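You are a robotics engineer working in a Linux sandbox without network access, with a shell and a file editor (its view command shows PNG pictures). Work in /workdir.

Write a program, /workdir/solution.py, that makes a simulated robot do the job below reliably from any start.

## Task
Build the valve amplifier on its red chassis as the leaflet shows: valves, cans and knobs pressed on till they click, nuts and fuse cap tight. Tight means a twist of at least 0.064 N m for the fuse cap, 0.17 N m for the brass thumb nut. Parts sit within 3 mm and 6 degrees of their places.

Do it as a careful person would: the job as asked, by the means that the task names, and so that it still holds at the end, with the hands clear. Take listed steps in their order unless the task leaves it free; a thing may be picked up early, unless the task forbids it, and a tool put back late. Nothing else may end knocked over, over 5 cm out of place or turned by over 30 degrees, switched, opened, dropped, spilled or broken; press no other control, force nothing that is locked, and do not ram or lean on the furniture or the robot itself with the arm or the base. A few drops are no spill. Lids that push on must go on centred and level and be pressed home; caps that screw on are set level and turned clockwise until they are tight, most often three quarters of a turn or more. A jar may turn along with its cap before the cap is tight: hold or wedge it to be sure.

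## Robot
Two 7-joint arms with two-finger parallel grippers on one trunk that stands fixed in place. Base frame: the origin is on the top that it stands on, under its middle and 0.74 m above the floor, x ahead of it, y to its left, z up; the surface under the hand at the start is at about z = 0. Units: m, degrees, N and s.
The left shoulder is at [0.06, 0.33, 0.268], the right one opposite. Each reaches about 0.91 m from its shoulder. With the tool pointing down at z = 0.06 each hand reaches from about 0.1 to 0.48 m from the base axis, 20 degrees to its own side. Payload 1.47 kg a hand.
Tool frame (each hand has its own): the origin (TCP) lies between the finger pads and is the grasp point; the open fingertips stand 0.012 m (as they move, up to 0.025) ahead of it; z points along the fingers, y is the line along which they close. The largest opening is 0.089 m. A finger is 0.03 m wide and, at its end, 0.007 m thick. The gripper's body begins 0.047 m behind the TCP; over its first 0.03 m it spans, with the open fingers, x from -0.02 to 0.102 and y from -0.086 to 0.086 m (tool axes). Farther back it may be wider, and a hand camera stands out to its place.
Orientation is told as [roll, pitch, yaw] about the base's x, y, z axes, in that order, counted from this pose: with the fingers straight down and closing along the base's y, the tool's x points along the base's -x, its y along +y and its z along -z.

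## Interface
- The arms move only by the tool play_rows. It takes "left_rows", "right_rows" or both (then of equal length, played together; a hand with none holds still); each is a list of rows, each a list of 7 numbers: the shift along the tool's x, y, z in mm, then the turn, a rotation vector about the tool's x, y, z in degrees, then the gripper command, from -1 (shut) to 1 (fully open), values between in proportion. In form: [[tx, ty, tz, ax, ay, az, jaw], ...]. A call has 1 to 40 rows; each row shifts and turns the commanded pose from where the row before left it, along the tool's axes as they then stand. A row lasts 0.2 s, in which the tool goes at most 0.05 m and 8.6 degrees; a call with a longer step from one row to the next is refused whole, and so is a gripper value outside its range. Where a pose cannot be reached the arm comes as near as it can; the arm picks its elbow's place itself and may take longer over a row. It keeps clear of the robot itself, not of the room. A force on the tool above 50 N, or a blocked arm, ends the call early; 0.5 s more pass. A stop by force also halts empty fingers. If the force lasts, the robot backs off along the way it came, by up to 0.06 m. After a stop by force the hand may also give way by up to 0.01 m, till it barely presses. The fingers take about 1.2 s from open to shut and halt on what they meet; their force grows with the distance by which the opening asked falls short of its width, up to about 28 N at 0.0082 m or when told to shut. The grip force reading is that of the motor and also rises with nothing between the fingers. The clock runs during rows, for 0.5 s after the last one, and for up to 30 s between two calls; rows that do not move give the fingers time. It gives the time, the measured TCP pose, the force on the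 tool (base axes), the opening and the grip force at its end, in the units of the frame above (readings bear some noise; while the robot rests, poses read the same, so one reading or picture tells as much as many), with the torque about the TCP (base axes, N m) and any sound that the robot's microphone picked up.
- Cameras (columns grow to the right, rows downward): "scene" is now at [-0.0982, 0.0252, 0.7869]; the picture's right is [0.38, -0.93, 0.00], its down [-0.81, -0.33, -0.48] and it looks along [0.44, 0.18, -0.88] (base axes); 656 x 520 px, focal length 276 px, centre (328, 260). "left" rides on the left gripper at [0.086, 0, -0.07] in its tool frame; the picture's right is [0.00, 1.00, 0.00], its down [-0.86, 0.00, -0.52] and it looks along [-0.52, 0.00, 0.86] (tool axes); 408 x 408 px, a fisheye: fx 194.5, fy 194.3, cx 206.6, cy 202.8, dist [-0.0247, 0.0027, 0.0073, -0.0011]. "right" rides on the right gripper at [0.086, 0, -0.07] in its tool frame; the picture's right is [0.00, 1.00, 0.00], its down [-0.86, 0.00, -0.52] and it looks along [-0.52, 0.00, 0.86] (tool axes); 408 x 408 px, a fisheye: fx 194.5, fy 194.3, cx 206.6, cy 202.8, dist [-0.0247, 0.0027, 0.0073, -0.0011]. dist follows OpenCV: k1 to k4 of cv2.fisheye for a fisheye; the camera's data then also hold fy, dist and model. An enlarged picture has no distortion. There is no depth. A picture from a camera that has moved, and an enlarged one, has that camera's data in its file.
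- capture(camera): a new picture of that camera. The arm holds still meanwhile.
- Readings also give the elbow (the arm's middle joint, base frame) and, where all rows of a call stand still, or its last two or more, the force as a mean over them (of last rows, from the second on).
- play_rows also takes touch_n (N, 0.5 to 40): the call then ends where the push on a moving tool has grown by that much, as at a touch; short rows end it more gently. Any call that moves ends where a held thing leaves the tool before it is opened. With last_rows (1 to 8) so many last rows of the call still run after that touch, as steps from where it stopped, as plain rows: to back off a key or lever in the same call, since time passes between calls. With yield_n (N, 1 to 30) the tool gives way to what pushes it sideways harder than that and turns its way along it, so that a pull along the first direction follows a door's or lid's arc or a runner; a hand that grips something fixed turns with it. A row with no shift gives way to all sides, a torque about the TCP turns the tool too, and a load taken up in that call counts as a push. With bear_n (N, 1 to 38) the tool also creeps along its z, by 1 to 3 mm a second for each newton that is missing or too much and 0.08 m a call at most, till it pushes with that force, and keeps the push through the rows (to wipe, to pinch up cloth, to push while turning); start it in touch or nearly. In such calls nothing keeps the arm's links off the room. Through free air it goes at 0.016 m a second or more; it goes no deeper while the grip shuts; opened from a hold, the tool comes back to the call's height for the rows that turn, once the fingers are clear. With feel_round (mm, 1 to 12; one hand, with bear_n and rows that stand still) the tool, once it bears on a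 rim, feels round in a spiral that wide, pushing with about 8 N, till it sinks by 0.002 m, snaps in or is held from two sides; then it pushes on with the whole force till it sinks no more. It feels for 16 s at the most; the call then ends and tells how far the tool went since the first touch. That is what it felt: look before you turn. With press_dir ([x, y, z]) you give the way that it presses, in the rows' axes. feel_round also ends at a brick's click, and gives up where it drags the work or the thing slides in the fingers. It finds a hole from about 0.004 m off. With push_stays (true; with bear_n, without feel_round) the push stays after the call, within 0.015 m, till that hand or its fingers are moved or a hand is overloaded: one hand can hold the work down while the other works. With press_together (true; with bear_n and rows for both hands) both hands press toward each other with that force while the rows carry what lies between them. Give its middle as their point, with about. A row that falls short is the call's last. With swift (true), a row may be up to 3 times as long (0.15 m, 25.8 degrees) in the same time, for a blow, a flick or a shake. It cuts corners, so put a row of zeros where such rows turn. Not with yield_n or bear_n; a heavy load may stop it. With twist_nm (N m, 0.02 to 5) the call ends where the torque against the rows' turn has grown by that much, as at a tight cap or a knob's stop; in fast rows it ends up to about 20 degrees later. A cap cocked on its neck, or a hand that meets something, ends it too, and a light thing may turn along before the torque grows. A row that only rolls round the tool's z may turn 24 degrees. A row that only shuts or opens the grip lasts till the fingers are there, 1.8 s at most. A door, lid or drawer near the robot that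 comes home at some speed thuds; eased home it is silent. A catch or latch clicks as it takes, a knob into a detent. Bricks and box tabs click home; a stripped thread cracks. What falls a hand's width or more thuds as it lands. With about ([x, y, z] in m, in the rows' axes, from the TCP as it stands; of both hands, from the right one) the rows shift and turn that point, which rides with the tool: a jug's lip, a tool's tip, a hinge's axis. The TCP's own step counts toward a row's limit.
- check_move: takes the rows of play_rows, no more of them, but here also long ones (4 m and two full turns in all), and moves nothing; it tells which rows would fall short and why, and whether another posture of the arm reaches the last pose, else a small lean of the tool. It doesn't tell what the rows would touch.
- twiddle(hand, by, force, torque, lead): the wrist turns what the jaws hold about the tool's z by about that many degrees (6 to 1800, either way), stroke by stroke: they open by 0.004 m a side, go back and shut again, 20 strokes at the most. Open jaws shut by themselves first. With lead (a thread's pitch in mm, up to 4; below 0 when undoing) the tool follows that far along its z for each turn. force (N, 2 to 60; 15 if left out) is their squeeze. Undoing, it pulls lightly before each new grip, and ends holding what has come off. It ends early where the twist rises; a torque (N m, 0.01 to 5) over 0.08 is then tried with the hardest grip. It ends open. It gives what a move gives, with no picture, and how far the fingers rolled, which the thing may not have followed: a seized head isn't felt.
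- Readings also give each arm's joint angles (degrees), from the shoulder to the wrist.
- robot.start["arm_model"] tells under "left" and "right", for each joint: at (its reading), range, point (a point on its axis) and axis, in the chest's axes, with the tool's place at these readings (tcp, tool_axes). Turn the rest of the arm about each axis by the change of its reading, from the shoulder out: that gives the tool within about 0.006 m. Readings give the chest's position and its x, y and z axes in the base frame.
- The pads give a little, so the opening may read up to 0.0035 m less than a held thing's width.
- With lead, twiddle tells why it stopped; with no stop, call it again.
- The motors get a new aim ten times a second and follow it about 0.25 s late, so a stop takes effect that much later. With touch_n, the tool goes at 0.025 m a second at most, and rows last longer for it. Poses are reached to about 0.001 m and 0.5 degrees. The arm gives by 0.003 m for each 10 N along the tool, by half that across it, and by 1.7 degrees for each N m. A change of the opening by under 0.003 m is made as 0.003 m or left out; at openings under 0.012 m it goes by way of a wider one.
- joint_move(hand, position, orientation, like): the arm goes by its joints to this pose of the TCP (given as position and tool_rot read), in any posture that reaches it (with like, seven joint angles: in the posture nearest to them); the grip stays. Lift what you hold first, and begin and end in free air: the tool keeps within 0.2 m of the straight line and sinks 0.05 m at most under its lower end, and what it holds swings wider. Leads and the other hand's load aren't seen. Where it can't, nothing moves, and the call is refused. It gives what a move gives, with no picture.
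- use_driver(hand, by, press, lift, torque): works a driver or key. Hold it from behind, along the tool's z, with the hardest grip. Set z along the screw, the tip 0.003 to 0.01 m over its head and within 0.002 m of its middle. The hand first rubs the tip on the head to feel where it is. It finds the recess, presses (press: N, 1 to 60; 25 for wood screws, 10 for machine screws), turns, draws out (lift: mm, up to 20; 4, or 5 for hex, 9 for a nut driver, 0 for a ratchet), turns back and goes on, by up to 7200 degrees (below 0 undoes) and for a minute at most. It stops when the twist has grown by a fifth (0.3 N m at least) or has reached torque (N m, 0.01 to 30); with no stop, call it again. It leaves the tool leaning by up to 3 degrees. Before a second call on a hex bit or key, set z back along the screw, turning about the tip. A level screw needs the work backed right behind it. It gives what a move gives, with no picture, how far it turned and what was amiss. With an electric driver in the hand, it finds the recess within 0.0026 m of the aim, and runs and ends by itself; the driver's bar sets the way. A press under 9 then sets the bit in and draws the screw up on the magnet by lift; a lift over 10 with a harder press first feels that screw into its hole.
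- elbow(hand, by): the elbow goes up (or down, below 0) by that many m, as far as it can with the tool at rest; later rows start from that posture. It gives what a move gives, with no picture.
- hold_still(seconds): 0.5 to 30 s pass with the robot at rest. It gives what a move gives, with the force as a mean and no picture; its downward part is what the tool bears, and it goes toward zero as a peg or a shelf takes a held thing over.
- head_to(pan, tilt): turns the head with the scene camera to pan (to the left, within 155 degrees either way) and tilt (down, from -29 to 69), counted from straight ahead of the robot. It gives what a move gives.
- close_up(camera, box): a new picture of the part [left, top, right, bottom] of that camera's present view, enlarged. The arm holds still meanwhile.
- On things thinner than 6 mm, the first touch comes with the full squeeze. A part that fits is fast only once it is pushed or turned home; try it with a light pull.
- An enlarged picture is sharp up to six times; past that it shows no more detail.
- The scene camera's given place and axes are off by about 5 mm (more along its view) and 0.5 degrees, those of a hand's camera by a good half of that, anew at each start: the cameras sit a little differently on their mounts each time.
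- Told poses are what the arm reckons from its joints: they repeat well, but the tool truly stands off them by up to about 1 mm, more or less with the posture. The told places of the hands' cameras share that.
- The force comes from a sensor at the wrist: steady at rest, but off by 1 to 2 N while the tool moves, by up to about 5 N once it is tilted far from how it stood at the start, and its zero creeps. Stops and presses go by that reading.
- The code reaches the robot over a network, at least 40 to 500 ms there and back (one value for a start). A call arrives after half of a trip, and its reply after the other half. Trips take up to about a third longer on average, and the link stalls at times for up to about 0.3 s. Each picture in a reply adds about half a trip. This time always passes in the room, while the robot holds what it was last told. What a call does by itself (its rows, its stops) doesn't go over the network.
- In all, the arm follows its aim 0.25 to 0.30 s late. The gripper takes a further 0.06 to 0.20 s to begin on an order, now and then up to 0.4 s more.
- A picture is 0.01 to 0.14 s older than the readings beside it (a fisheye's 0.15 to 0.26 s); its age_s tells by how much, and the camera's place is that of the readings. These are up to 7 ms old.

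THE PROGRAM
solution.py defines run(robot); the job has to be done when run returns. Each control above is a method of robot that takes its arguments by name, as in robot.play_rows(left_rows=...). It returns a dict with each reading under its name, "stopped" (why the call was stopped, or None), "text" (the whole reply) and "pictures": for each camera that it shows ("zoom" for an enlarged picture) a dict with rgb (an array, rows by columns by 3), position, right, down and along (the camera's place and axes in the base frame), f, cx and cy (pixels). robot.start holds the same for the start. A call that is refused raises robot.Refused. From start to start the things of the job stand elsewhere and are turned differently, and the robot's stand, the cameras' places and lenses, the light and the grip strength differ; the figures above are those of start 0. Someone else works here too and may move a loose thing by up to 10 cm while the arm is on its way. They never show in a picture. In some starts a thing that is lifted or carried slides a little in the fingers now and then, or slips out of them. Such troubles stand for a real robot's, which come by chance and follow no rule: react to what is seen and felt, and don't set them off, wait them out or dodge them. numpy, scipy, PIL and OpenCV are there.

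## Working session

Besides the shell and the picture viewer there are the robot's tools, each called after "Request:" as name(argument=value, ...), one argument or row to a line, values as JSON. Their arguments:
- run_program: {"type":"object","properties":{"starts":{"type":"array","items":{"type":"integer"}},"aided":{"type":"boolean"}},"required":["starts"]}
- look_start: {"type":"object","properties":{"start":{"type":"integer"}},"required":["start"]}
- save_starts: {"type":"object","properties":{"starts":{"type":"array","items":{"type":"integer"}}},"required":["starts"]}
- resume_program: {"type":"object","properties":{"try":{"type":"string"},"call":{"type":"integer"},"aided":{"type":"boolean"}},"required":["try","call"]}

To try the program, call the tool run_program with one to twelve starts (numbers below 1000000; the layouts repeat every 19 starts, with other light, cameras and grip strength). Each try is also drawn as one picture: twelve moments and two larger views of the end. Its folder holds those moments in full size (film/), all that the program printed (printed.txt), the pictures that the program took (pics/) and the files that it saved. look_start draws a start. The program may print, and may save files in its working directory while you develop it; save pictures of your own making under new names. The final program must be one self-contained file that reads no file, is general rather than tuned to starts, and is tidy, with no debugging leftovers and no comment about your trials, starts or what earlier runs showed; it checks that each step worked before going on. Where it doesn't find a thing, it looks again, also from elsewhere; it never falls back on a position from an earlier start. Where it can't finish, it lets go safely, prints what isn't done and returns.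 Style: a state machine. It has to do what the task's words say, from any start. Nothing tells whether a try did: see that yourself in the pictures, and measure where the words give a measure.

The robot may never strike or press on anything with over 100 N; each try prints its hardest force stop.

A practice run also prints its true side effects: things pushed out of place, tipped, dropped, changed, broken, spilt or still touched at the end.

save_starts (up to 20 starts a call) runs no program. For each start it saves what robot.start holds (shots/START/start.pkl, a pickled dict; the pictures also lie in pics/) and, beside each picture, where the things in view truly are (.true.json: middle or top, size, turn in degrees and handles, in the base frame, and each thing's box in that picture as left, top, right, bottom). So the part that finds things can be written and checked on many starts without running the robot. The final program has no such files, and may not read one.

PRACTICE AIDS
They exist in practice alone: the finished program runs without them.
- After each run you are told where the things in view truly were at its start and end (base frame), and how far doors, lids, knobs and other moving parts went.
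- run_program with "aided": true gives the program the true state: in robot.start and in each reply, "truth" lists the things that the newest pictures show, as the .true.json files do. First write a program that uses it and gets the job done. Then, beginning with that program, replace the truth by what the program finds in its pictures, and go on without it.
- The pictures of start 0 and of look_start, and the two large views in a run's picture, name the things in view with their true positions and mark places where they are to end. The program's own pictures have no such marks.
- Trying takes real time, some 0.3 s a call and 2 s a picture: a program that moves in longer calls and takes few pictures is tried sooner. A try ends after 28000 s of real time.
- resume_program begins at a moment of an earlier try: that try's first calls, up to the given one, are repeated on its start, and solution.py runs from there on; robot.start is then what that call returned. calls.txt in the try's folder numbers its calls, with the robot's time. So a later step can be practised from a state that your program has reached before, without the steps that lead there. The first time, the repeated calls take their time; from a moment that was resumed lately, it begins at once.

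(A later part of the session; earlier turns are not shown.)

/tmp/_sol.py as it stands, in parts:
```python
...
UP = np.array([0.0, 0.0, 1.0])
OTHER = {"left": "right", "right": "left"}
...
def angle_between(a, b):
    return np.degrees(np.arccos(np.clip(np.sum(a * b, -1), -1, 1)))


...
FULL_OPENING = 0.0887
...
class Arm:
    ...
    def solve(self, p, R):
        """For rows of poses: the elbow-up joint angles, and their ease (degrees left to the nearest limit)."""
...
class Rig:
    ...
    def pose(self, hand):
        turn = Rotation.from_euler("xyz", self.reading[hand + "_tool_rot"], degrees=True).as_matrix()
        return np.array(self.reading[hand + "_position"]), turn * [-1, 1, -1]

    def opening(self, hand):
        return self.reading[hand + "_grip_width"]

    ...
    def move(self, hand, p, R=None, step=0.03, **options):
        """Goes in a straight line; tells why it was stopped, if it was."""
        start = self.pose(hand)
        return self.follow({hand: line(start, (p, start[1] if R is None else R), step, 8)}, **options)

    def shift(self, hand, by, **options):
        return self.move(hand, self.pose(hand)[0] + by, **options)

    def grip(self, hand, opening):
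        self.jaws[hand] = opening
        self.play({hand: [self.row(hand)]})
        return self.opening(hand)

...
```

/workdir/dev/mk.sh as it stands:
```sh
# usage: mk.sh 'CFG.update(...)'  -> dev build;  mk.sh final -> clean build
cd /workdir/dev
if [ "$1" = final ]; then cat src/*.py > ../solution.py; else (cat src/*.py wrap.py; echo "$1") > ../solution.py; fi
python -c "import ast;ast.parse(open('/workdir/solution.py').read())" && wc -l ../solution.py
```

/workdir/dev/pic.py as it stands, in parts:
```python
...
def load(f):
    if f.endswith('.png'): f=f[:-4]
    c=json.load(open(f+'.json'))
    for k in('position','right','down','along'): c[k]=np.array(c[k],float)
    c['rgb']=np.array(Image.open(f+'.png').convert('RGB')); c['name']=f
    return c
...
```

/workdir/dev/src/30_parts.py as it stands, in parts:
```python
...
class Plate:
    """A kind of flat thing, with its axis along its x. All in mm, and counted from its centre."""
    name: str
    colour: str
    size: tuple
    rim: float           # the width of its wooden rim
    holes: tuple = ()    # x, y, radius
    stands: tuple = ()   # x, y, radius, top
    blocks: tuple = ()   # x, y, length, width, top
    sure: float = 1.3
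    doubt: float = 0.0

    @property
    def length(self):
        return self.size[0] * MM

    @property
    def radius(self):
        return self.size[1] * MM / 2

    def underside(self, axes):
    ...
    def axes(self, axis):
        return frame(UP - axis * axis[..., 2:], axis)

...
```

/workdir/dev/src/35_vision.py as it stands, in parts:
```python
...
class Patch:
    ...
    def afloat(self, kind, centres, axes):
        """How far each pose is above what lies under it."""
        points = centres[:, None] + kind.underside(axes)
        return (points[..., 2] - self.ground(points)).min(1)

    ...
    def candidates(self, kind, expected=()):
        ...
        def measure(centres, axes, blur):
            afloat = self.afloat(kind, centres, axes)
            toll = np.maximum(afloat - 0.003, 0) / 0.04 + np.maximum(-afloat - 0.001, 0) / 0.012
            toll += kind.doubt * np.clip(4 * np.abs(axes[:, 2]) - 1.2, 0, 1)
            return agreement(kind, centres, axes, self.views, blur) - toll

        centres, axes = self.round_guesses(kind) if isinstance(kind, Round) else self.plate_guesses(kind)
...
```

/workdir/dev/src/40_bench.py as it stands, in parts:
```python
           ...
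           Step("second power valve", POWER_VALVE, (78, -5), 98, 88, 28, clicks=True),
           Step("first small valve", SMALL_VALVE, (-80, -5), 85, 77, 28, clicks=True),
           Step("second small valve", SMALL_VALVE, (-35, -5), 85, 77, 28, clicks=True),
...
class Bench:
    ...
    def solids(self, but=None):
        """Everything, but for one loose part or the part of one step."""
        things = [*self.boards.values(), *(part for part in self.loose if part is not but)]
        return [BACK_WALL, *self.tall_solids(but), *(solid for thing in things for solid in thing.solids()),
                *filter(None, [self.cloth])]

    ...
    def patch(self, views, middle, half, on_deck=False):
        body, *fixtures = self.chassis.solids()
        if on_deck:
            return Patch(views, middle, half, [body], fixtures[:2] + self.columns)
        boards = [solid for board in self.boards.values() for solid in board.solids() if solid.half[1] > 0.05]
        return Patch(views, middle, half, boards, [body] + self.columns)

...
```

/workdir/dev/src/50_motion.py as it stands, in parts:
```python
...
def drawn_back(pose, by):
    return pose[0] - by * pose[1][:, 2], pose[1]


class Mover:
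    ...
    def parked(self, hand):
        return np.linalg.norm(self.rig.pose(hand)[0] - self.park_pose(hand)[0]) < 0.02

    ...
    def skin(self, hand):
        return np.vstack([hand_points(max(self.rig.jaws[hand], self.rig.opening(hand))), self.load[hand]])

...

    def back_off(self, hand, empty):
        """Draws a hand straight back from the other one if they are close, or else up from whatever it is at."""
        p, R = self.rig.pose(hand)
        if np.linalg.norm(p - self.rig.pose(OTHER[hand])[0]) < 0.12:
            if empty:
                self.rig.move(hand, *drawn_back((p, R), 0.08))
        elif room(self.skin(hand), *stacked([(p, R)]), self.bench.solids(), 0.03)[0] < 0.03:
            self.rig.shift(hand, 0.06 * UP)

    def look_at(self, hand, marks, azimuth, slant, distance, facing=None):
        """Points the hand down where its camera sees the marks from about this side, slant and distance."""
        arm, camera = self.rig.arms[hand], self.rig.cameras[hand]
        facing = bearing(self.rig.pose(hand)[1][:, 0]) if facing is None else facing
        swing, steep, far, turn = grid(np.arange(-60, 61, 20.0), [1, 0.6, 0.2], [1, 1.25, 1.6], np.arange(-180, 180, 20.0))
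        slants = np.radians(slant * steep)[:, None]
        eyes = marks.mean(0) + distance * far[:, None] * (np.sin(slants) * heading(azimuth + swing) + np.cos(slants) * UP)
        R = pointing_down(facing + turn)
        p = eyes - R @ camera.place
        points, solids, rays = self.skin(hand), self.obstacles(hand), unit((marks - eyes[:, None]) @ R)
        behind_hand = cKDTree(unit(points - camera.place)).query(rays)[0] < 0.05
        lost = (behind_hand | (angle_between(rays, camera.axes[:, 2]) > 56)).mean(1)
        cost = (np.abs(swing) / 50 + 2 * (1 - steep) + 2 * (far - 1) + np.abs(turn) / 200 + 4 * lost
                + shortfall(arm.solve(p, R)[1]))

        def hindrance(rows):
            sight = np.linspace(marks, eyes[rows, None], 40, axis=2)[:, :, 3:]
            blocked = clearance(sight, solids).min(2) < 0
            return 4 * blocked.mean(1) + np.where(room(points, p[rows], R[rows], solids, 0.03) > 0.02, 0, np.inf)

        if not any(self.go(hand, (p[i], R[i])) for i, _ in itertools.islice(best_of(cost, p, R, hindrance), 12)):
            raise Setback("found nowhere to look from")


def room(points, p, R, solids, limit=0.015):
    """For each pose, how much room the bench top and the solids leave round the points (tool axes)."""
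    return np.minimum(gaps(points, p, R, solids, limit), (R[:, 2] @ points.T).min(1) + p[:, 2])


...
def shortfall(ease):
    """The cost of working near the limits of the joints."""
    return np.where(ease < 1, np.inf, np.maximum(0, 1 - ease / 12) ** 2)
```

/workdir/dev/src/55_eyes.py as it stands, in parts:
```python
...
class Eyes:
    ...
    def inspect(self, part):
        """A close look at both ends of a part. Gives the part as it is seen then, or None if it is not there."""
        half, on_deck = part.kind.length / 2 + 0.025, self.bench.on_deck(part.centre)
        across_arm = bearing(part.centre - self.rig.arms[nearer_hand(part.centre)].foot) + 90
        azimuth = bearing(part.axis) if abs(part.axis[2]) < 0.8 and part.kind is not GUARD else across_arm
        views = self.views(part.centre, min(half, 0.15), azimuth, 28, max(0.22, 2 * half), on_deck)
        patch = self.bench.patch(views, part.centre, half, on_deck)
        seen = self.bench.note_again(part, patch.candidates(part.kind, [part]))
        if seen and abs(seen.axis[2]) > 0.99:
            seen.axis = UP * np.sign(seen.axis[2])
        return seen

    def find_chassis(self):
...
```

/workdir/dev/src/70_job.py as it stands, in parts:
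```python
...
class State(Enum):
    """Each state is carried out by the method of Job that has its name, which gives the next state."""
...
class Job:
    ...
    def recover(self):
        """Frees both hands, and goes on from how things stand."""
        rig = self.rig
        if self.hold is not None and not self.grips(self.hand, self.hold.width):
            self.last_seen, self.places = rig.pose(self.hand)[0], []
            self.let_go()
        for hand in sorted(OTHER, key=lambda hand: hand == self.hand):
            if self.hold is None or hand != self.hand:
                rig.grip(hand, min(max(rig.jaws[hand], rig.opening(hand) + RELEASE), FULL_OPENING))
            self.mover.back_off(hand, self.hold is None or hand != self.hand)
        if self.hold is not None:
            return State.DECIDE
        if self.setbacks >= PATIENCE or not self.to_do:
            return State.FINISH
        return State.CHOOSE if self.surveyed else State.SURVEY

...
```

View /workdir/pics/m.png

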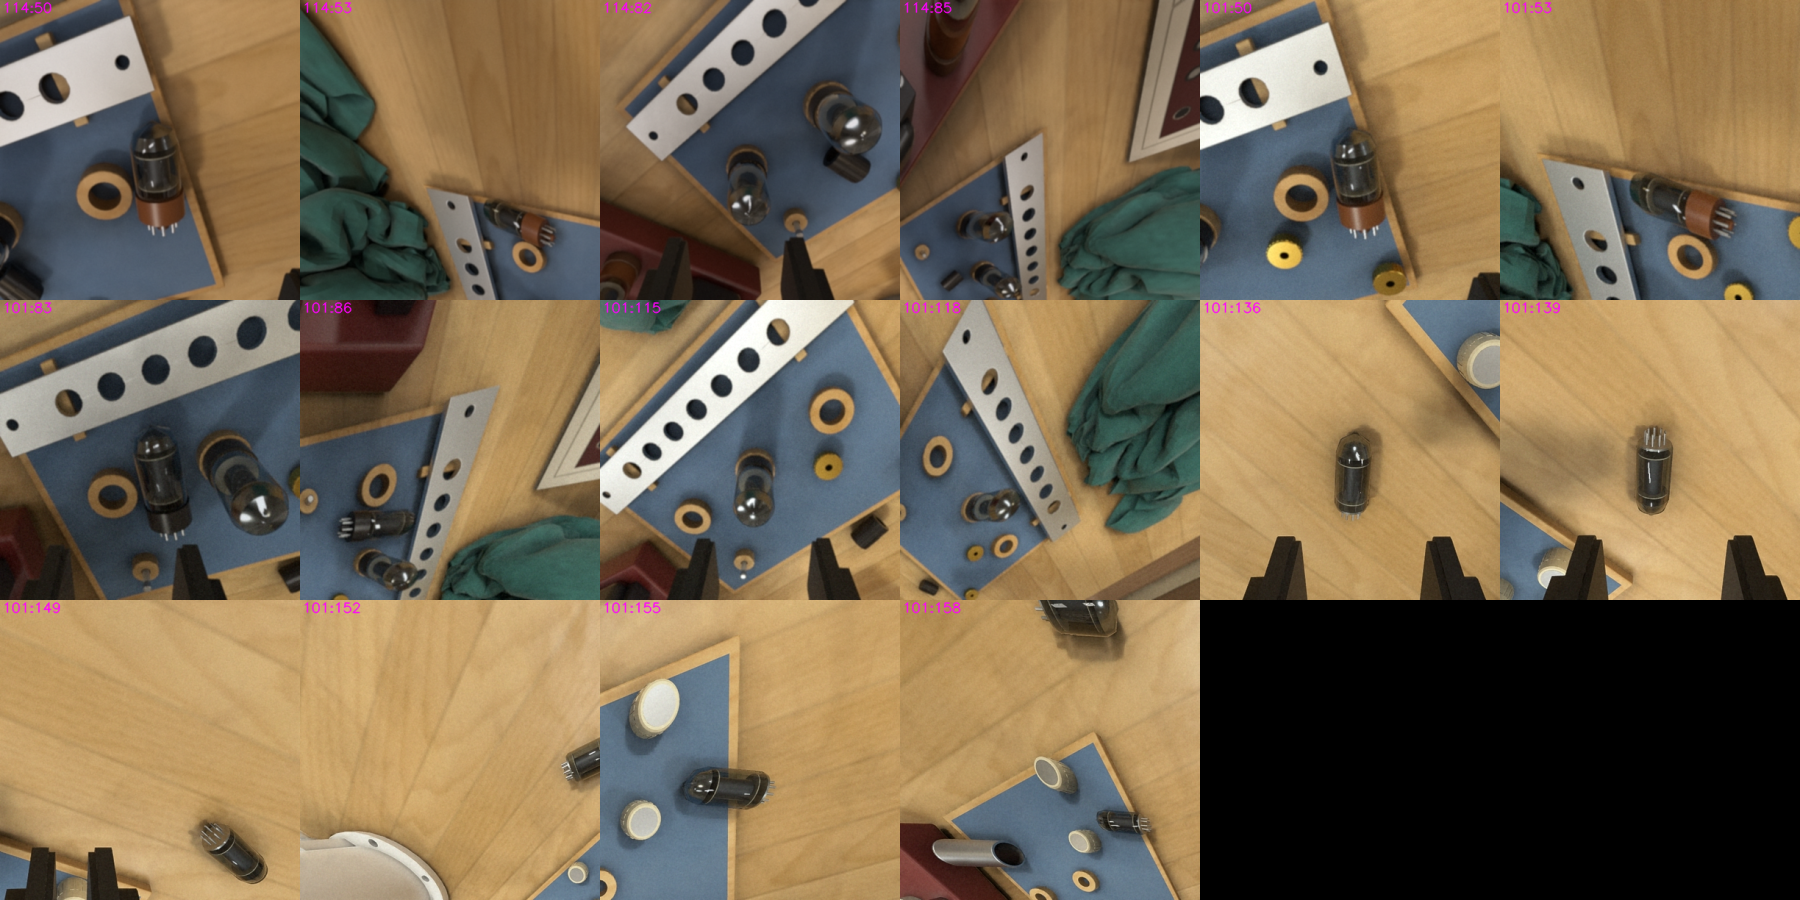

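```bash
cd /workdir/dev; python - <<'EOF'
p='src/35_vision.py'; s=open(p).read()
s=s.replace("""            toll += kind.doubt * np.clip(4 * np.abs(axes[:, 2]) - 1.2, 0, 1)
""","""            toll += kind.doubt * np.clip(4 * np.abs(axes[:, 2]) - 1.2, 0, 1)
            toll += np.maximum(angle_between(axes, UP) - max(kind.rests) - 30, 0) / 60
""")
open(p,'w').write(s)
p='src/30_parts.py'; s=open(p).read()
s=s.replace("""    sure: float = 1.3
    doubt: float = 0.0
""","""    sure: float = 1.3
    rests = (90,)
    doubt = 0.0
""")
open(p,'w').write(s)
p='src/50_motion.py'; s=open(p).read()
s=s.replace("""        lost = (behind_hand | (angle_between(rays, camera.axes[:, 2]) > 56)).mean(1)
        cost = (np.abs(swing) / 50 + 2 * (1 - steep) + 2 * (far - 1) + np.abs(turn) / 200 + 4 * lost
                + shortfall(arm.solve(p, R)[1]))
""","""        off_axis = angle_between(rays, camera.axes[:, 2])
        cost = (np.abs(swing) / 50 + 2 * (1 - steep) + 2 * (far - 1) + np.abs(turn) / 200 + shortfall(arm.solve(p, R)[1])
                + (4 * (behind_hand | (off_axis > 56)) + (off_axis / 45) ** 3).mean(1))
""")
open(p,'w').write(s)
p='src/40_bench.py'; s=open(p).read()
s=s.replace("85, 77, 28","83, 75, 28")
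open(p,'w').write(s)
p='src/55_eyes.py'; s=open(p).read()
s=s.replace("""        if seen and abs(seen.axis[2]) > 0.99:
            seen.axis = UP * np.sign(seen.axis[2])
        return seen
""","""        if seen:
            seen.axis = UP * np.sign(seen.axis[2]) if abs(seen.axis[2]) > 0.99 else seen.axis
            seen.centre -= np.clip(patch.afloat(seen.kind, seen.centre[None], seen.axis[None])[0], -0.0015, 0) * UP
        return seen
""")
open(p,'w').write(s)
p='src/70_job.py'; s=open(p).read()
old=s[s.index("        for hand in sorted(OTHER, key=lambda hand: hand == self.hand):"):s.index("        if self.hold is not None:\n            return State.DECIDE")]
new='''        for hand in sorted(OTHER, key=lambda hand: hand == self.hand):
            if not self.mover.parked(hand):
                self.mover.back_off(hand)
'''
s=s.replace(old,new)
open(p,'w').write(s)
p='src/50_motion.py'; s=open(p).read()
old=s[s.index("    def back_off(self"):s.index("    def look_at(self")]
new='''    def back_off(self, hand):
        """Frees a hand that has no load from what it may grip, and draws it back from the other hand;
        or takes a hand up from whatever it is close to."""
        rig, empty = self.rig, not len(self.load[hand])
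        if empty and rig.jaws[hand] == 0:
            rig.grip(hand, min(rig.opening(hand) + 0.008, FULL_OPENING))
        p, R = rig.pose(hand)
        if np.linalg.norm(p - rig.pose(OTHER[hand])[0]) < 0.12:
            if empty:
                rig.move(hand, *drawn_back((p, R), 0.08))
        elif room(self.skin(hand), p[None], R[None], self.bench.solids(), 0.03)[0] < 0.03:
            rig.shift(hand, 0.06 * UP)

'''
s=s.replace(old,new)
open(p,'w').write(s)
EOF
bash mk.sh 'CFG.update(bad=5,tmax=620,steps=[3,5,7,8,10,11,12,14])'; export OMP_NUM_THREADS=1; (bash both.sh sim.py > /tmp/sim_all.txt 2>&1 &)
```

```text
2081 ../solution.py
```

Request:
run_program(
  starts=[103,104,105,114],
  aided=true,
)

```text
start 103: the program ran to its end; ended at 476 s after 259 calls; force stops 0; side effects: none; picture: runs/019_start103/film.png
truly, at the start (base frame, m): amplifier chassis middle [0.311, 0.188, 0.077], turned 174.0 degrees; fuse middle [0.23, 0.01, 0.025], turned -90.0 degrees; valve guard middle [0.375, -0.07, 0.02], turned -90.0 degrees; small valve middle [0.332, 0.318, 0.011], turned -94.0 degrees; screening can middle [0.322, 0.563, 0.023], turned 2.0 degrees; power valve middle [0.322, 0.044, 0.024], turned 28.0 degrees; small valve middle [0.358, 0.34, 0.011], turned 52.0 degrees; screening can middle [0.374, 0.569, 0.023], turned 162.0 degrees; power valve middle [0.307, -0.109, 0.025], turned 68.0 degrees; rectifier valve middle [0.21, -0.268, 0.015], turned -154.0 degrees; cream knob middle [0.249, 0.532, 0.019], turned 150.0 degrees; cream knob middle [0.196, 0.479, 0.019], turned 24.0 degrees; cream knob middle [0.303, 0.612, 0.014], turned -109.0 degrees; fuse cap middle [0.235, -0.098, 0.02], turned -42.0 degrees; brass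 thumb nut middle [0.208, -0.16, 0.016], turned -130.0 degrees; brass thumb nut middle [0.178, -0.061, 0.01], turned 30.0 degrees
truly, at the end (base frame, m): amplifier chassis middle [0.311, 0.188, 0.077], turned 174.0 degrees; fuse middle [0.268, 0.269, 0.048], turned 27.0 degrees; valve guard middle [0.311, 0.193, 0.138], turned -6.0 degrees; small valve middle [0.393, 0.184, 0.075], turned 154.0 degrees; screening can middle [0.322, 0.563, 0.023], turned 2.0 degrees; power valve middle [0.322, 0.044, 0.024], turned 28.0 degrees; small valve middle [0.358, 0.34, 0.011], turned 52.0 degrees; screening can middle [0.393, 0.185, 0.077], turned 20.0 degrees; power valve middle [0.307, -0.109, 0.025], turned 69.0 degrees; rectifier valve middle [0.21, -0.268, 0.015], turned -154.0 degrees; cream knob middle [0.249, 0.532, 0.019], turned 150.0 degrees; cream knob middle [0.196, 0.479, 0.019], turned 24.0 degrees; cream knob middle [0.303, 0.612, 0.014], turned -109.0 degrees; fuse cap middle [0.227, 0.256, 0.069], turned -105.0 degrees; brass thumb nut middle [0.429, 0.181, 0.148], turned 152.0 degrees; brass thumb nut middle [0.178, -0.061, 0.01], turned 30.0 degrees
fuse cap: no hand can get at the part to turn it
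fuse cap: no hand can get at the part to turn it
fuse cap: no hand can get at the part to turn it
fuse cap: no hand can get at the part to turn it
fuse cap: no hand can get at the part to turn it
no hand can get at the part to turn it
dev stop
end t=476 calls=259 real=1033 cpu=48  put_down Xtighten@258 Xtighten@259 Xtighten@259 Xtighten@259 Xtighten@259 Xtighten@259

start 104: the program ran to its end; ended at 478 s after 284 calls; force stops 0; side effects: none; picture: runs/019_start104/film.png
truly, at the start (base frame, m): amplifier chassis middle [0.275, 0.225, 0.077], turned -90.0 degrees; valve guard middle [0.375, -0.07, 0.02], turned -90.0 degrees; small valve middle [0.299, 0.568, 0.02], turned 13.0 degrees; screening can middle [0.318, 0.453, 0.023], turned 24.0 degrees; power valve middle [0.305, 0.01, 0.053], turned -90.0 degrees; small valve middle [0.212, 0.497, 0.02], turned 141.0 degrees; screening can middle [0.406, 0.601, 0.023], turned 46.0 degrees; power valve middle [0.318, -0.1, 0.024], turned 115.0 degrees; rectifier valve middle [0.28, -0.169, 0.023], turned 43.0 degrees; cream knob middle [0.2, 0.609, 0.014], turned 32.0 degrees; cream knob middle [0.341, 0.399, 0.019], turned -147.0 degrees; cream knob middle [0.255, 0.451, 0.019], turned 135.0 degrees; fuse cap middle [0.217, -0.092, 0.02], turned 4.0 degrees; brass thumb nut middle [0.261, -0.106, 0.016], turned 107.0 degrees; brass thumb nut middle [0.26, -0.058, 0.016], turned -162.0 degrees; blue plug middle [0.447, 0.503, 0.015], turned 35.0 degrees
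truly, at the end (base frame, m): amplifier chassis middle [0.266, 0.232, 0.077], turned -95.0 degrees; valve guard middle [0.262, 0.233, 0.138], turned 85.0 degrees; small valve middle [0.268, 0.314, 0.075], turned -27.0 degrees; screening can middle [0.268, 0.314, 0.077], turned -145.0 degrees; power valve middle [0.305, 0.01, 0.053], turned -90.0 degrees; small valve middle [0.212, 0.497, 0.02], turned 141.0 degrees; screening can middle [0.406, 0.601, 0.023], turned 46.0 degrees; power valve middle [0.318, -0.1, 0.025], turned 113.0 degrees; rectifier valve middle [0.28, -0.169, 0.024], turned 45.0 degrees; cream knob middle [0.2, 0.609, 0.014], turned 32.0 degrees; cream knob middle [0.341, 0.399, 0.019], turned -147.0 degrees; cream knob middle [0.255, 0.451, 0.019], turned 135.0 degrees; fuse cap middle [0.198, 0.178, 0.056], turned 12.0 degrees; brass thumb nut middle [0.261, -0.106, 0.016], turned 107.0 degrees; brass thumb nut middle [0.271, 0.351, 0.148], turned -137.0 degrees; large valve board middle [0.3, -0.07, 0.011], turned -90.0 degrees
fuse: the part did not go home
fuse cap t=370 Xfit@206
fuse cap: the part did not go home
fuse cap: the part did not go home
fuse cap: the fingers did not close on the part as they should
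fuse cap: the fingers did not close on the part as they should
the fingers did not close on the part as they should
dev stop
end t=478 calls=284 real=993 cpu=44  Xfit@248 Xfit@257 Xtighten@272 Xtighten@278 Xtighten@284

start 105: the program ran to its end; ended at 464 s after 257 calls; force stops 0; side effects: none; picture: runs/019_start105/film.png
truly, at the start (base frame, m): amplifier chassis middle [0.29, 0.231, 0.077], turned -147.0 degrees; fuse middle [0.23, 0.01, 0.025], turned -90.0 degrees; valve guard middle [0.375, -0.07, 0.02], turned -90.0 degrees; small valve middle [0.338, 0.464, 0.02], turned 93.0 degrees; screening can middle [0.337, 0.552, 0.023], turned 47.0 degrees; power valve middle [0.305, 0.01, 0.053], turned -90.0 degrees; small valve middle [0.296, 0.461, 0.019], turned 30.0 degrees; screening can middle [0.363, 0.41, 0.023], turned -174.0 degrees; power valve middle [0.284, -0.094, 0.024], turned 51.0 degrees; rectifier valve middle [0.144, -0.038, 0.015], turned -62.0 degrees; cream knob middle [0.147, 0.535, 0.01], turned 135.0 degrees; cream knob middle [0.386, 0.466, 0.019], turned 139.0 degrees; cream knob middle [0.205, 0.571, 0.019], turned -149.0 degrees; fuse cap middle [0.347, -0.247, 0.011], turned 97.0 degrees; brass thumb nut middle [0.22, -0.2, 0.016], turned -179.0 degrees; brass thumb nut middle [0.28, -0.211, 0.011], turned -112.0 degrees
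truly, at the end (base frame, m): amplifier chassis middle [0.289, 0.231, 0.077], turned -147.0 degrees; fuse middle [0.182, 0.231, 0.061], turned -157.0 degrees; valve guard middle [0.287, 0.236, 0.138], turned -147.0 degrees; small valve middle [0.338, 0.461, 0.02], turned -89.0 degrees; screening can middle [0.337, 0.552, 0.023], turned 47.0 degrees; power valve middle [0.305, 0.01, 0.053], turned -90.0 degrees; small valve middle [0.355, 0.281, 0.075], turned 99.0 degrees; screening can middle [0.355, 0.281, 0.078], turned -98.0 degrees; power valve middle [0.284, -0.094, 0.024], turned 51.0 degrees; rectifier valve middle [0.144, -0.038, 0.015], turned -62.0 degrees; cream knob middle [0.147, 0.535, 0.01], turned 135.0 degrees; cream knob middle [0.386, 0.466, 0.019], turned 139.0 degrees; cream knob middle [0.205, 0.571, 0.019], turned -149.0 degrees; fuse cap middle [0.182, 0.231, 0.069], turned -46.0 degrees; brass thumb nut middle [0.386, 0.301, 0.148], turned 120.0 degrees; brass thumb nut middle [0.28, -0.211, 0.011], turned -112.0 degrees
guard t=128 put_down
fuse cap: no hand can get at the part to turn it
fuse cap: no hand can get at the part to turn it
fuse cap: no hand can get at the part to turn it
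fuse cap: no hand can get at the part to turn it
fuse cap: no hand can get at the part to turn it
no hand can get at the part to turn it
dev stop
end t=464 calls=257 real=955 cpu=48  Xtighten@253 Xtighten@254 Xtighten@255 Xtighten@256 Xtighten@257 Xtighten@257

start 114: the program ran to its end; ended at 363 s after 338 calls; force stops 0; side effects: va guard is still touched; picture: runs/019_start114/film.png
truly, at the start (base frame, m): amplifier chassis middle [0.291, 0.206, 0.077], turned -159.0 degrees; fuse middle [0.23, 0.01, 0.025], turned -90.0 degrees; valve guard middle [0.375, -0.07, 0.02], turned -90.0 degrees; small valve middle [0.444, 0.349, 0.011], turned 147.0 degrees; screening can middle [0.346, 0.51, 0.023], turned 131.0 degrees; power valve middle [0.305, 0.01, 0.053], turned -90.0 degrees; small valve middle [0.336, 0.412, 0.019], turned -166.0 degrees; screening can middle [0.181, 0.501, 0.021], turned 79.0 degrees; power valve middle [0.305, -0.07, 0.053], turned -90.0 degrees; rectifier valve middle [0.306, -0.185, 0.024], turned -13.0 degrees; cream knob middle [0.262, 0.649, 0.01], turned -92.0 degrees; cream knob middle [0.213, 0.371, 0.011], turned 170.0 degrees; cream knob middle [0.415, 0.51, 0.019], turned 90.0 degrees; fuse cap middle [0.255, -0.06, 0.021], turned 71.0 degrees; brass thumb nut middle [0.181, -0.152, 0.009], turned -4.0 degrees; brass thumb nut middle [0.198, -0.094, 0.016], turned 178.0 degrees
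truly, at the end (base frame, m): amplifier chassis middle [0.291, 0.206, 0.077], turned -159.0 degrees; fuse middle [0.23, 0.01, 0.025], turned -90.0 degrees; valve guard middle [0.193, -0.232, 0.369], turned 120.0 degrees; small valve middle [0.365, 0.24, 0.075], turned -156.0 degrees; screening can middle [0.366, 0.24, 0.077], turned 69.0 degrees; power valve middle [0.305, 0.01, 0.053], turned -90.0 degrees; small valve middle [0.339, 0.413, 0.02], turned 14.0 degrees; screening can middle [0.181, 0.501, 0.021], turned 79.0 degrees; power valve middle [0.305, -0.07, 0.053], turned -90.0 degrees; rectifier valve middle [0.307, -0.182, 0.023], turned 68.0 degrees; cream knob middle [0.262, 0.649, 0.01], turned -92.0 degrees; cream knob middle [0.213, 0.371, 0.011], turned 170.0 degrees; cream knob middle [0.415, 0.51, 0.019], turned 90.0 degrees; fuse cap middle [0.254, -0.056, 0.02], turned 105.0 degrees; brass thumb nut middle [0.181, -0.152, 0.009], turned -4.0 degrees; brass thumb nut middle [0.198, -0.094, 0.016], turned 178.0 degrees
guard: the dials did not show
guard: the dials did not show
guard: the dials did not show
guard: the dials did not show
guard: the dials did not show
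the dials did not show
dev stop
end t=362 calls=338 real=903 cpu=64  Xfit@158 Xfit@194 Xfit@230 Xfit@266 Xfit@302 Xfit@338
```

```bash
cd /workdir; cat > dev/brief.sh <<'EOF'
# brief.sh RUN [from_call [to_call]] : the gist of a log
awk -v a=${2:-0} -v b=${3:-9999} '{n=$1; gsub(/[\[\]]/,"",n); if (n+0>=a && n+0<=b) print}' /workdir/runs/$1/log.txt | grep "INSPECT .*->\|HOLD\|SETBACK\|bear_n\|^   \[[0-9]*\]  [LR]\|stopped\|leant\|REFUSED\|heard" | sed 's/ -> phi.*//; s/play_rows [a-z]*_rows=//; s/press_dir=\[[^]]*\]//; s/ q\[[^]]*\]//; s/stopped in row \([0-9]*\) ([a-z]* hand):/STOP\1/; s/it sank and bears again.*/sank/; s/the [a-z]* tool went since the first touch//' | cut -c1-230
EOF
bash dev/brief.sh 019_start103; cat /tmp/sim_all.txt
```

```text
   [52] INSPECT small valve [331.6 318.6  11.2] -> [332.8 318.   10.3] [1.0, -0.06, -0.0] s1.08 err[ 0.8 -0.  -0.7] tilt 90/90
   [57]  L phi90[-36,-6]x21
   [62] HOLD phi90[-36,-6]x21  err[ 0.3 -1.   0.8] tilt 46/46
   [67]  R phi0[2,39]x0
   [74] HOLD phi0[2,39]x0  err[0.5 0.4 0.8] tilt 0/1
76 102.7 3 bear_n=28  feel_round=3  R [391.9,184.7,102.9] [0.4,1.3,-160.5] F[0.2,-0.1,1.0] T[-0.01,0.0,-0.01] w20.7/27.9 : [0.001, 0.0009, -0.0061] heard: snap STOP3 sank
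   [84] INSPECT screening can [375.2 568.9  24.4] -> [374.8 568.7  23.3] [0.3, 0.95, 0.0] s1.87 err[ 0.8 -0.3  0.3] tilt 90/90
   [89]  L phi-90[-14,17]x1
   [94] HOLD phi-90[-14,17]x1  err[-0.3 -1.4  1.3] tilt 45/45
   [99]  R phi0[22,59]x1
   [106] HOLD phi0[22,59]x1  err[0.1 0.1 1.9] tilt 0/0
108 155.9 3 bear_n=28  feel_round=3  R [393.4,184.4,121.0] [-1.2,1.0,-139.7] F[-2.0,0.8,1.0] T[-0.1,-0.08,0.02] w29.2/27.9 : [0.0019, -0.0007, -0.013] heard: snap STOP3 sank
   [116] INSPECT valve guard [375.8 -70.5  18.5] -> [375.  -70.   18.2] [0.0, -1.0, -0.03] s1.59 err[-0.  -0.  -1.8] tilt 91/0
   [121]  R phi90[-15,15]x0
   [127] HOLD phi90[-15,15]x0  err[ 0.4  0.5 -1.4] tilt 90/1
129 195.1 3 bear_n=6  feel_round=3  R [311.0,194.6,155.4] [0.4,-0.1,174.1] F[0.8,-0.5,0.7] T[-0.04,0.03,0.0] w38.1/27.6 : [-0.0002, 0.0009, -0.0003] STOP3 sank
   [137] INSPECT thumb nut [ 208.5 -160.2   15.4] -> [ 208.4 -160.4   16. ] [0.0, 0.0, 1.0] s1.91 err[ 0.4 -0.4  0. ] tilt 0/0
   [142]  L phi0[-4,33]x1
   [148] HOLD phi0[-4,33]x1  err[ 0.5 -0.7 -0.1] tilt 0/0
150 239.7 3 bear_n=8  feel_round=3  L [429.6,180.4,173.0] [0.0,-0.6,-63.6] F[-0.2,-0.9,0.9] T[-0.01,-0.02,-0.03] w23.5/28.0 : [-0.0002, 0.0004, -0.002] STOP3 sank
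157 251.9 22 bear_n=4  twist_nm=0.25  L [429.2,180.2,176.8] [0.1,-0.1,44.9] F[0.0,-0.3,3.7] T[0.02,-0.02,0.03] w24.5/27.7
160 262.9 22 bear_n=4  twist_nm=0.25  L [429.3,180.5,173.8] [-0.2,-0.2,45.3] F[0.9,2.2,3.9] T[0.06,0.01,0.03] w22.4/27.1
163 273.8 22 bear_n=4  twist_nm=0.25  L [429.1,180.5,170.4] [-0.2,-0.1,44.5] F[-0.5,-0.9,4.3] T[0.05,-0.02,0.03] w23.5/27.8
166 284.8 22 bear_n=4  twist_nm=0.25  L [429.1,180.2,167.6] [-0.1,-0.2,45.0] F[0.1,-0.5,4.0] T[-0.11,-0.04,0.03] w24.1/28.1
169 296.3 22 bear_n=4  twist_nm=0.25  L [429.3,180.3,166.2] [-0.1,0.1,45.3] F[2.2,1.2,5.1] T[0.02,0.05,0.08] w24.1/27.2
172 309.4 22 bear_n=4  twist_nm=0.25  L [429.5,180.6,166.0] [-0.1,0.1,45.0] F[2.8,1.5,3.4] T[-0.04,0.01,0.05] w22.4/27.7
175 320.8 22 bear_n=4  twist_nm=0.25  L [428.8,180.1,166.1] [-0.1,0.0,45.0] F[1.1,-1.6,3.6] T[0.03,0.01,0.04] w22.8/27.4
178 331.3 22 bear_n=4  twist_nm=0.25  L [429.3,180.2,166.1] [-0.1,0.1,45.2] F[0.3,-0.2,4.4] T[-0.01,-0.01,0.04] w23.5/25.7
181 340.2 22 bear_n=4  twist_nm=0.25  L [428.5,180.6,166.2] [0.0,0.0,174.5] F[4.8,-1.2,-4.7] T[0.04,-0.18,-0.1] w22.4/27.6 STOP13 the torque grew by the amount asked
   [189] INSPECT fuse [230.7   9.8  25. ] -> [228.2  11.6  25.3] [0.14, -0.09, 0.99] s1.30 err[-1.8  1.6  0.3] tilt 10/0
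   [194]  R phi-15[0,44]x1
   [200] HOLD phi-15[0,44]x1  err[-1.1  2.7 -0.4] tilt 0/10
202 375.1 3 bear_n=8  feel_round=3  R [231.0,261.4,87.7] [-0.2,-15.7,-59.5] F[0.5,0.2,0.4] T[-0.11,0.07,-0.04] w6.1/27.7 : [0.0059, -0.0007, -0.0158] STOP3 sank
   [210] INSPECT fuse cap [235.8 -98.2  19.5] -> [235.4 -98.6  20.6] [-0.73, -0.69, 0.02] s1.67 err[0.4 0.4 0.6] tilt 89/88
   [215]  R phi-90[-6,24]x9
218 404.7 2 touch_n=4  R [431.5,-279.2,28.4] [-0.1,0.3,179.8] F[0.5,0.3,1.4] T[-0.07,0.03,0.0] w22.8/27.5 STOP2 the force on the tool changed by as much as was asked
   [226] INSPECT fuse cap [ 441.  -279.2   12.5] -> [ 437.1 -321.8   11.6] [-1.0, -0.01, 0.03] s1.32 err[ 0.1 -0.8  0.6] tilt 88/88
   [232] INSPECT fuse cap [ 437.1 -321.8   11.6] -> [ 437.7 -321.2   11.5] [-1.0, 0.02, -0.0] s1.83 err[ 0.7 -0.2  0.5] tilt 90/88
   [237]  R phi-90[-36,-6]x-21
   [242] HOLD phi-90[-36,-6]x-21  err[ 0.  -0.  -0.1] tilt 45/44
   [247]  L phi-30[-0,47]x6
   [254] HOLD phi-30[-0,47]x6  err[0.5 0.3 0.3] tilt 1/1
256 471.3 3 bear_n=8  feel_round=5  L [233.5,264.6,97.5] [0.2,-30.3,-127.3] F[-1.7,2.3,8.5] T[0.09,0.02,0.05] w22.8/27.7 : [-0.0005, 0.0003, -0.0008]
   [258] SETBACK no hand can get at the part to turn it
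   [259] SETBACK no hand can get at the part to turn it
   [259] SETBACK no hand can get at the part to turn it
   [259] SETBACK no hand can get at the part to turn it
   [259] SETBACK no hand can get at the part to turn it
   [259] SETBACK no hand can get at the part to turn it
100 second can  pick | clear_way | pick L phi-45[-7,41] lean45 | put_down | pick L end lean10 | put_down | pick L phi-90[-34,-4] lean0 | pass_over phi-0[6,43] | fit lean0 | t=350 cpu=46
100 first nut  pick L phi-15[-5,39] lean15 | fit lean15 | tighten L 260 | t=486 cpu=51
100 second nut  pick R phi15[-5,39] lean15 | fit lean15 | tighten L 260 | t=589 cpu=55
Not done: gain knob, tone knob, volume knob
100 t=874 calls=370 cpu=80  pick L phi0[1,38] lean0 | put_down | pick L phi0[1,38] lean0 | put_down | pick L phi0[1,38] lean0 | put_down | pick L phi0[1,38] lean0 | put_down | pick L phi0[1,38] lean0 | put_down | pick L phi0[5,42] lean0 | put_down | pick L phi0[1,38] lean0 | put_down | pick L phi0[5,42] lean0 | put_down |
101 gain knob  pick L phi-45[-8,39] lean45 | fit lean45 | t=693 cpu=54
Not done: tone knob, volume knob
101 t=858 calls=368 cpu=69  pick L phi180[-30,7] lean0 | put_down | pick L phi180[-38,-1] lean0 | put_down | pick L phi180[-38,-1] lean0 | put_down | pick L phi180[-38,-1] lean0 | put_down | pick L phi180[-38,-1] lean0 | put_down | pick L phi180[-38,-1] lean0 | put_down | pick L phi-150[-48,-1] lean30 | put_down | pick L phi165[-44,-0] lean15 | put_down |
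Not done: first small valve, second small valve, first can, second can, guard, first nut, second nut, fuse, fuse cap, gain knob, tone knob, volume knob
102 t=287 calls=141 cpu=42  pick L phi75[-8,31] lean17 | put_down | pick L end lean0 | put_down | pick L end lean0 | put_down | pick L end lean0 | put_down | pick L end lean0 | put_down | pick L end lean0 | put_down | pick L end lean0 | put_down | pick L end lean0 | put_down |
103 second nut  pick R phi30[-7,40] lean14 | fit lean30 | tighten L 260 | t=533 cpu=33
103 fuse  pick R phi-15[0,44] lean15 | fit lean15 | t=562 cpu=40
fuse cap: no hand can get at the part to turn it
fuse cap: no hand can get at the part to turn it
fuse cap: no hand can get at the part to turn it
fuse cap: no hand can get at the part to turn it
fuse cap: no hand can get at the part to turn it
fuse cap: no hand can get at the part to turn it
fuse cap: no hand can get at the part to turn it
fuse cap: no hand can get at the part to turn it
Not done: fuse cap, gain knob, tone knob, volume knob
103 t=611 calls=258 cpu=57  pick R phi-90[-35,-5] lean1 | pass_over phi30[-1,46] | fit lean30 | recover | recover | recover | recover | recover | recover | recover | recover |
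Not done: second small valve, first can, second can, guard, first nut, second nut, fuse, fuse cap, gain knob, tone knob, volume knob
104 t=354 calls=153 cpu=42  pick L phi75[-17,21] lean10 | put_down | pick L end lean0 | put_down | pick L end lean0 | put_down | pick L end lean0 | put_down | pick L end lean0 | put_down | pick L end lean0 | put_down | pick L end lean0 | put_down | pick L end lean0 | put_down |
Not done: first small valve, second small valve, first can, second can, guard, first nut, second nut, fuse, fuse cap, gain knob, tone knob, volume knob
105 t=296 calls=133 cpu=26  pick L phi60[-34,10] lean31 | put_down | pick L end lean0 | put_down | pick L end lean0 | put_down | pick L end lean0 | put_down | pick L end lean0 | put_down | pick L end lean0 | put_down | pick L end lean0 | put_down | pick L end lean0 | put_down |
106 first nut  pick L phi15[-8,36] lean32 | fit lean15 | tighten L 260 | t=427 cpu=37
106 second nut  pick R phi-15[-5,39] lean15 | fit lean15 | tighten L 260 | t=528 cpu=41
106 gain knob  pick L phi-45[-10,37] lean45 | fit lean45 | t=670 cpu=58
106 tone knob  pick L phi-45[-10,37] lean45 | fit lean45 | t=702 cpu=63
106 volume knob  pick L phi-30[-8,39] lean30 | fit lean30 | t=735 cpu=69
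The amplifier is built.
106 t=739 calls=304 cpu=69 
107 second nut  pick R phi15[-5,39] lean15 | fit lean15 | tighten L 260 | t=564 cpu=31
107 fuse cap  pick R phi-15[-11,33] lean3 | fit lean15 | tighten L 40 | t=661 cpu=40
Not done: gain knob, tone knob, volume knob
107 t=842 calls=356 cpu=60  pick L phi0[-7,30] lean0 | put_down | pick R phi0[1,38] lean0 | put_down | pick R phi0[1,38] lean0 | put_down | pick R phi0[1,38] lean0 | put_down | pick R phi0[1,38] lean0 | put_down | pick R phi0[1,38] lean0 | put_down | pick R phi0[1,38] lean0 | put_down | pick R phi0[1,38] lean0 | put_down |
Not done: first small valve, second small valve, first can, second can, guard, first nut, second nut, fuse, fuse cap, gain knob, tone knob, volume knob
108 t=268 calls=133 cpu=32  pick R end lean10 | put_down | pick R end lean0 | put_down | pick R end lean0 | put_down | pick R end lean0 | put_down | pick R end lean0 | put_down | pick R end lean0 | put_down | pick R end lean0 | put_down | pick R end lean0 | put_down |
109 gain knob  pick L phi-45[-10,37] lean19 | fit lean45 | t=693 cpu=47
109 tone knob  pick L phi-45[-8,39] lean45 | fit lean45 | t=726 cpu=53
109 volume knob  pick L phi30[-7,40] lean30 | fit lean30 | t=760 cpu=58
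The amplifier is built.
109 t=763 calls=312 cpu=58 
110 first small valve  pick L phi-30[-1,46] lean48 | fit lean30 | t=147 cpu=11
110 second nut  pick R phi-120[-23,21] lean29 | put_down | pick L phi90[-30,1] lean0 | pass_over phi0[1,38] | fit lean0 | tighten L 260 | t=549 cpu=36
110 tone knob  pick L phi-15[-6,37] lean15 | fit lean15 | t=719 cpu=55
The amplifier is built.
110 t=752 calls=322 cpu=60 
111 second power valve  pick L phi-15[-7,36] lean15 | fit lean15 | t=125 cpu=9
111 first nut  pick R phi45[-10,37] lean43 | fit lean45 | tighten L 300 | t=433 cpu=29
Not done: second nut, fuse, fuse cap, gain knob, tone knob, volume knob
111 t=608 calls=261 cpu=46  pick R phi-120[-23,21] lean29 | put_down | pick L phi-90[-16,14] lean0 | put_down | pick L phi90[-13,17] lean0 | put_down | pick L phi90[-7,23] lean0 | put_down | pick L phi90[-28,2] lean0 | put_down | pick L phi90[-13,17] lean0 | put_down | pick L phi-90[3,34] lean0 | put_down | pick L phi90[-17,13] lean0 | put_down |
112 first small valve  pick L phi-90[-36,-6] lean10 | pass_over phi-15[-2,42] | fit lean15 | t=148 cpu=12
112 first can  pick L phi-120[-40,4] lean34 | pass_over phi-15[13,56] | fit lean15 | t=239 cpu=26
112 first nut  pick L phi-15[-6,37] lean15 | fit lean15 | tighten L 120 | t=445 cpu=37
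112 gain knob  pick L phi-15[-8,36] lean15 | fit lean15 | t=682 cpu=54
The amplifier is built.
112 t=745 calls=323 cpu=81 
113 second power valve  pick R phi-90[-24,6] lean20 | pass_over phi-15[13,56] | fit lean15 | t=117 cpu=9
113 first nut  pick L phi-30[-7,40] lean23 | fit lean30 | tighten L 260 | t=426 cpu=30
113 second nut  pick R phi-120[-23,21] lean29 | put_down | pick R phi-90[-30,1] lean0 | pass_over phi0[1,38] | fit lean0 | tighten L 120 | t=592 cpu=36
113 fuse  pick L phi-15[0,44] lean15 | fit lean15 | t=624 cpu=42
fuse cap: no hand can get at the part to turn it
fuse cap: no hand can get at the part to turn it
fuse cap: no hand can get at the part to turn it
fuse cap: no hand can get at the part to turn it
fuse cap: no hand can get at the part to turn it
fuse cap: no hand can get at the part to turn it
fuse cap: no hand can get at the part to turn it
fuse cap: no hand can get at the part to turn it
Not done: fuse cap, gain knob, tone knob, volume knob
113 t=671 calls=295 cpu=60  pick R phi-90[-40,-10] lean3 | pass_over phi-30[-3,44] | fit lean30 | recover | recover | recover | recover | recover | recover | recover | recover |
114 second can  pick L phi30[14,61] lean48 | fit lean30 | t=272 cpu=33
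114 first nut  pick L phi15[-3,40] lean12 | fit lean15 | tighten L 260 | t=403 cpu=38
114 fuse  pick L phi-45[1,49] lean45 | fit lean45 | t=534 cpu=46
fuse cap: no hand can get at the part to turn it
fuse cap: no hand can get at the part to turn it
fuse cap: no hand can get at the part to turn it
fuse cap: no hand can get at the part to turn it
fuse cap: no hand can get at the part to turn it
fuse cap: no hand can get at the part to turn it
fuse cap: no hand can get at the part to turn it
fuse cap: no hand can get at the part to turn it
Not done: fuse cap, gain knob, tone knob, volume knob
114 t=574 calls=229 cpu=52  pick L phi-45[-17,30] lean48 | fit lean45 | recover | recover | recover | recover | recover | recover | recover | recover |
115 gain knob  pick L phi-45[-10,37] lean45 | fit lean45 | t=693 cpu=55
115 tone knob  pick L phi-45[-10,37] lean45 | fit lean45 | t=725 cpu=60
The amplifier is built.
115 t=763 calls=304 cpu=67 
The amplifier is built.
116 t=753 calls=320 cpu=58 
Not done: second small valve, first can, second can, guard, first nut, second nut, fuse, fuse cap, gain knob, tone knob, volume knob
117 t=333 calls=153 cpu=26  pick L phi90[6,36] lean3 | put_down | pick L end lean0 | put_down | pick L end lean0 | put_down | pick L end lean0 | put_down | pick L end lean0 | put_down | pick L end lean0 | put_down | pick L end lean0 | put_down | pick L end lean0 | put_down |
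118 second nut  pick R phi-30[-7,40] lean15 | fit lean30 | tighten L 260 | t=526 cpu=33
118 fuse  pick L phi-30[2,49] lean30 | fit lean30 | t=559 cpu=37
fuse cap: no hand can get at the part to turn it
fuse cap: no hand can get at the part to turn it
fuse cap: no hand can get at the part to turn it
fuse cap: no hand can get at the part to turn it
fuse cap: no hand can get at the part to turn it
fuse cap: no hand can get at the part to turn it
fuse cap: no hand can get at the part to turn it
fuse cap: no hand can get at the part to turn it
Not done: fuse cap, gain knob, tone knob, volume knob
118 t=608 calls=250 cpu=45  pick R phi-90[-35,-5] lean10 | pass_over phi30[-1,46] | fit lean30 | recover | recover | recover | recover | recover | recover | recover | recover |
```

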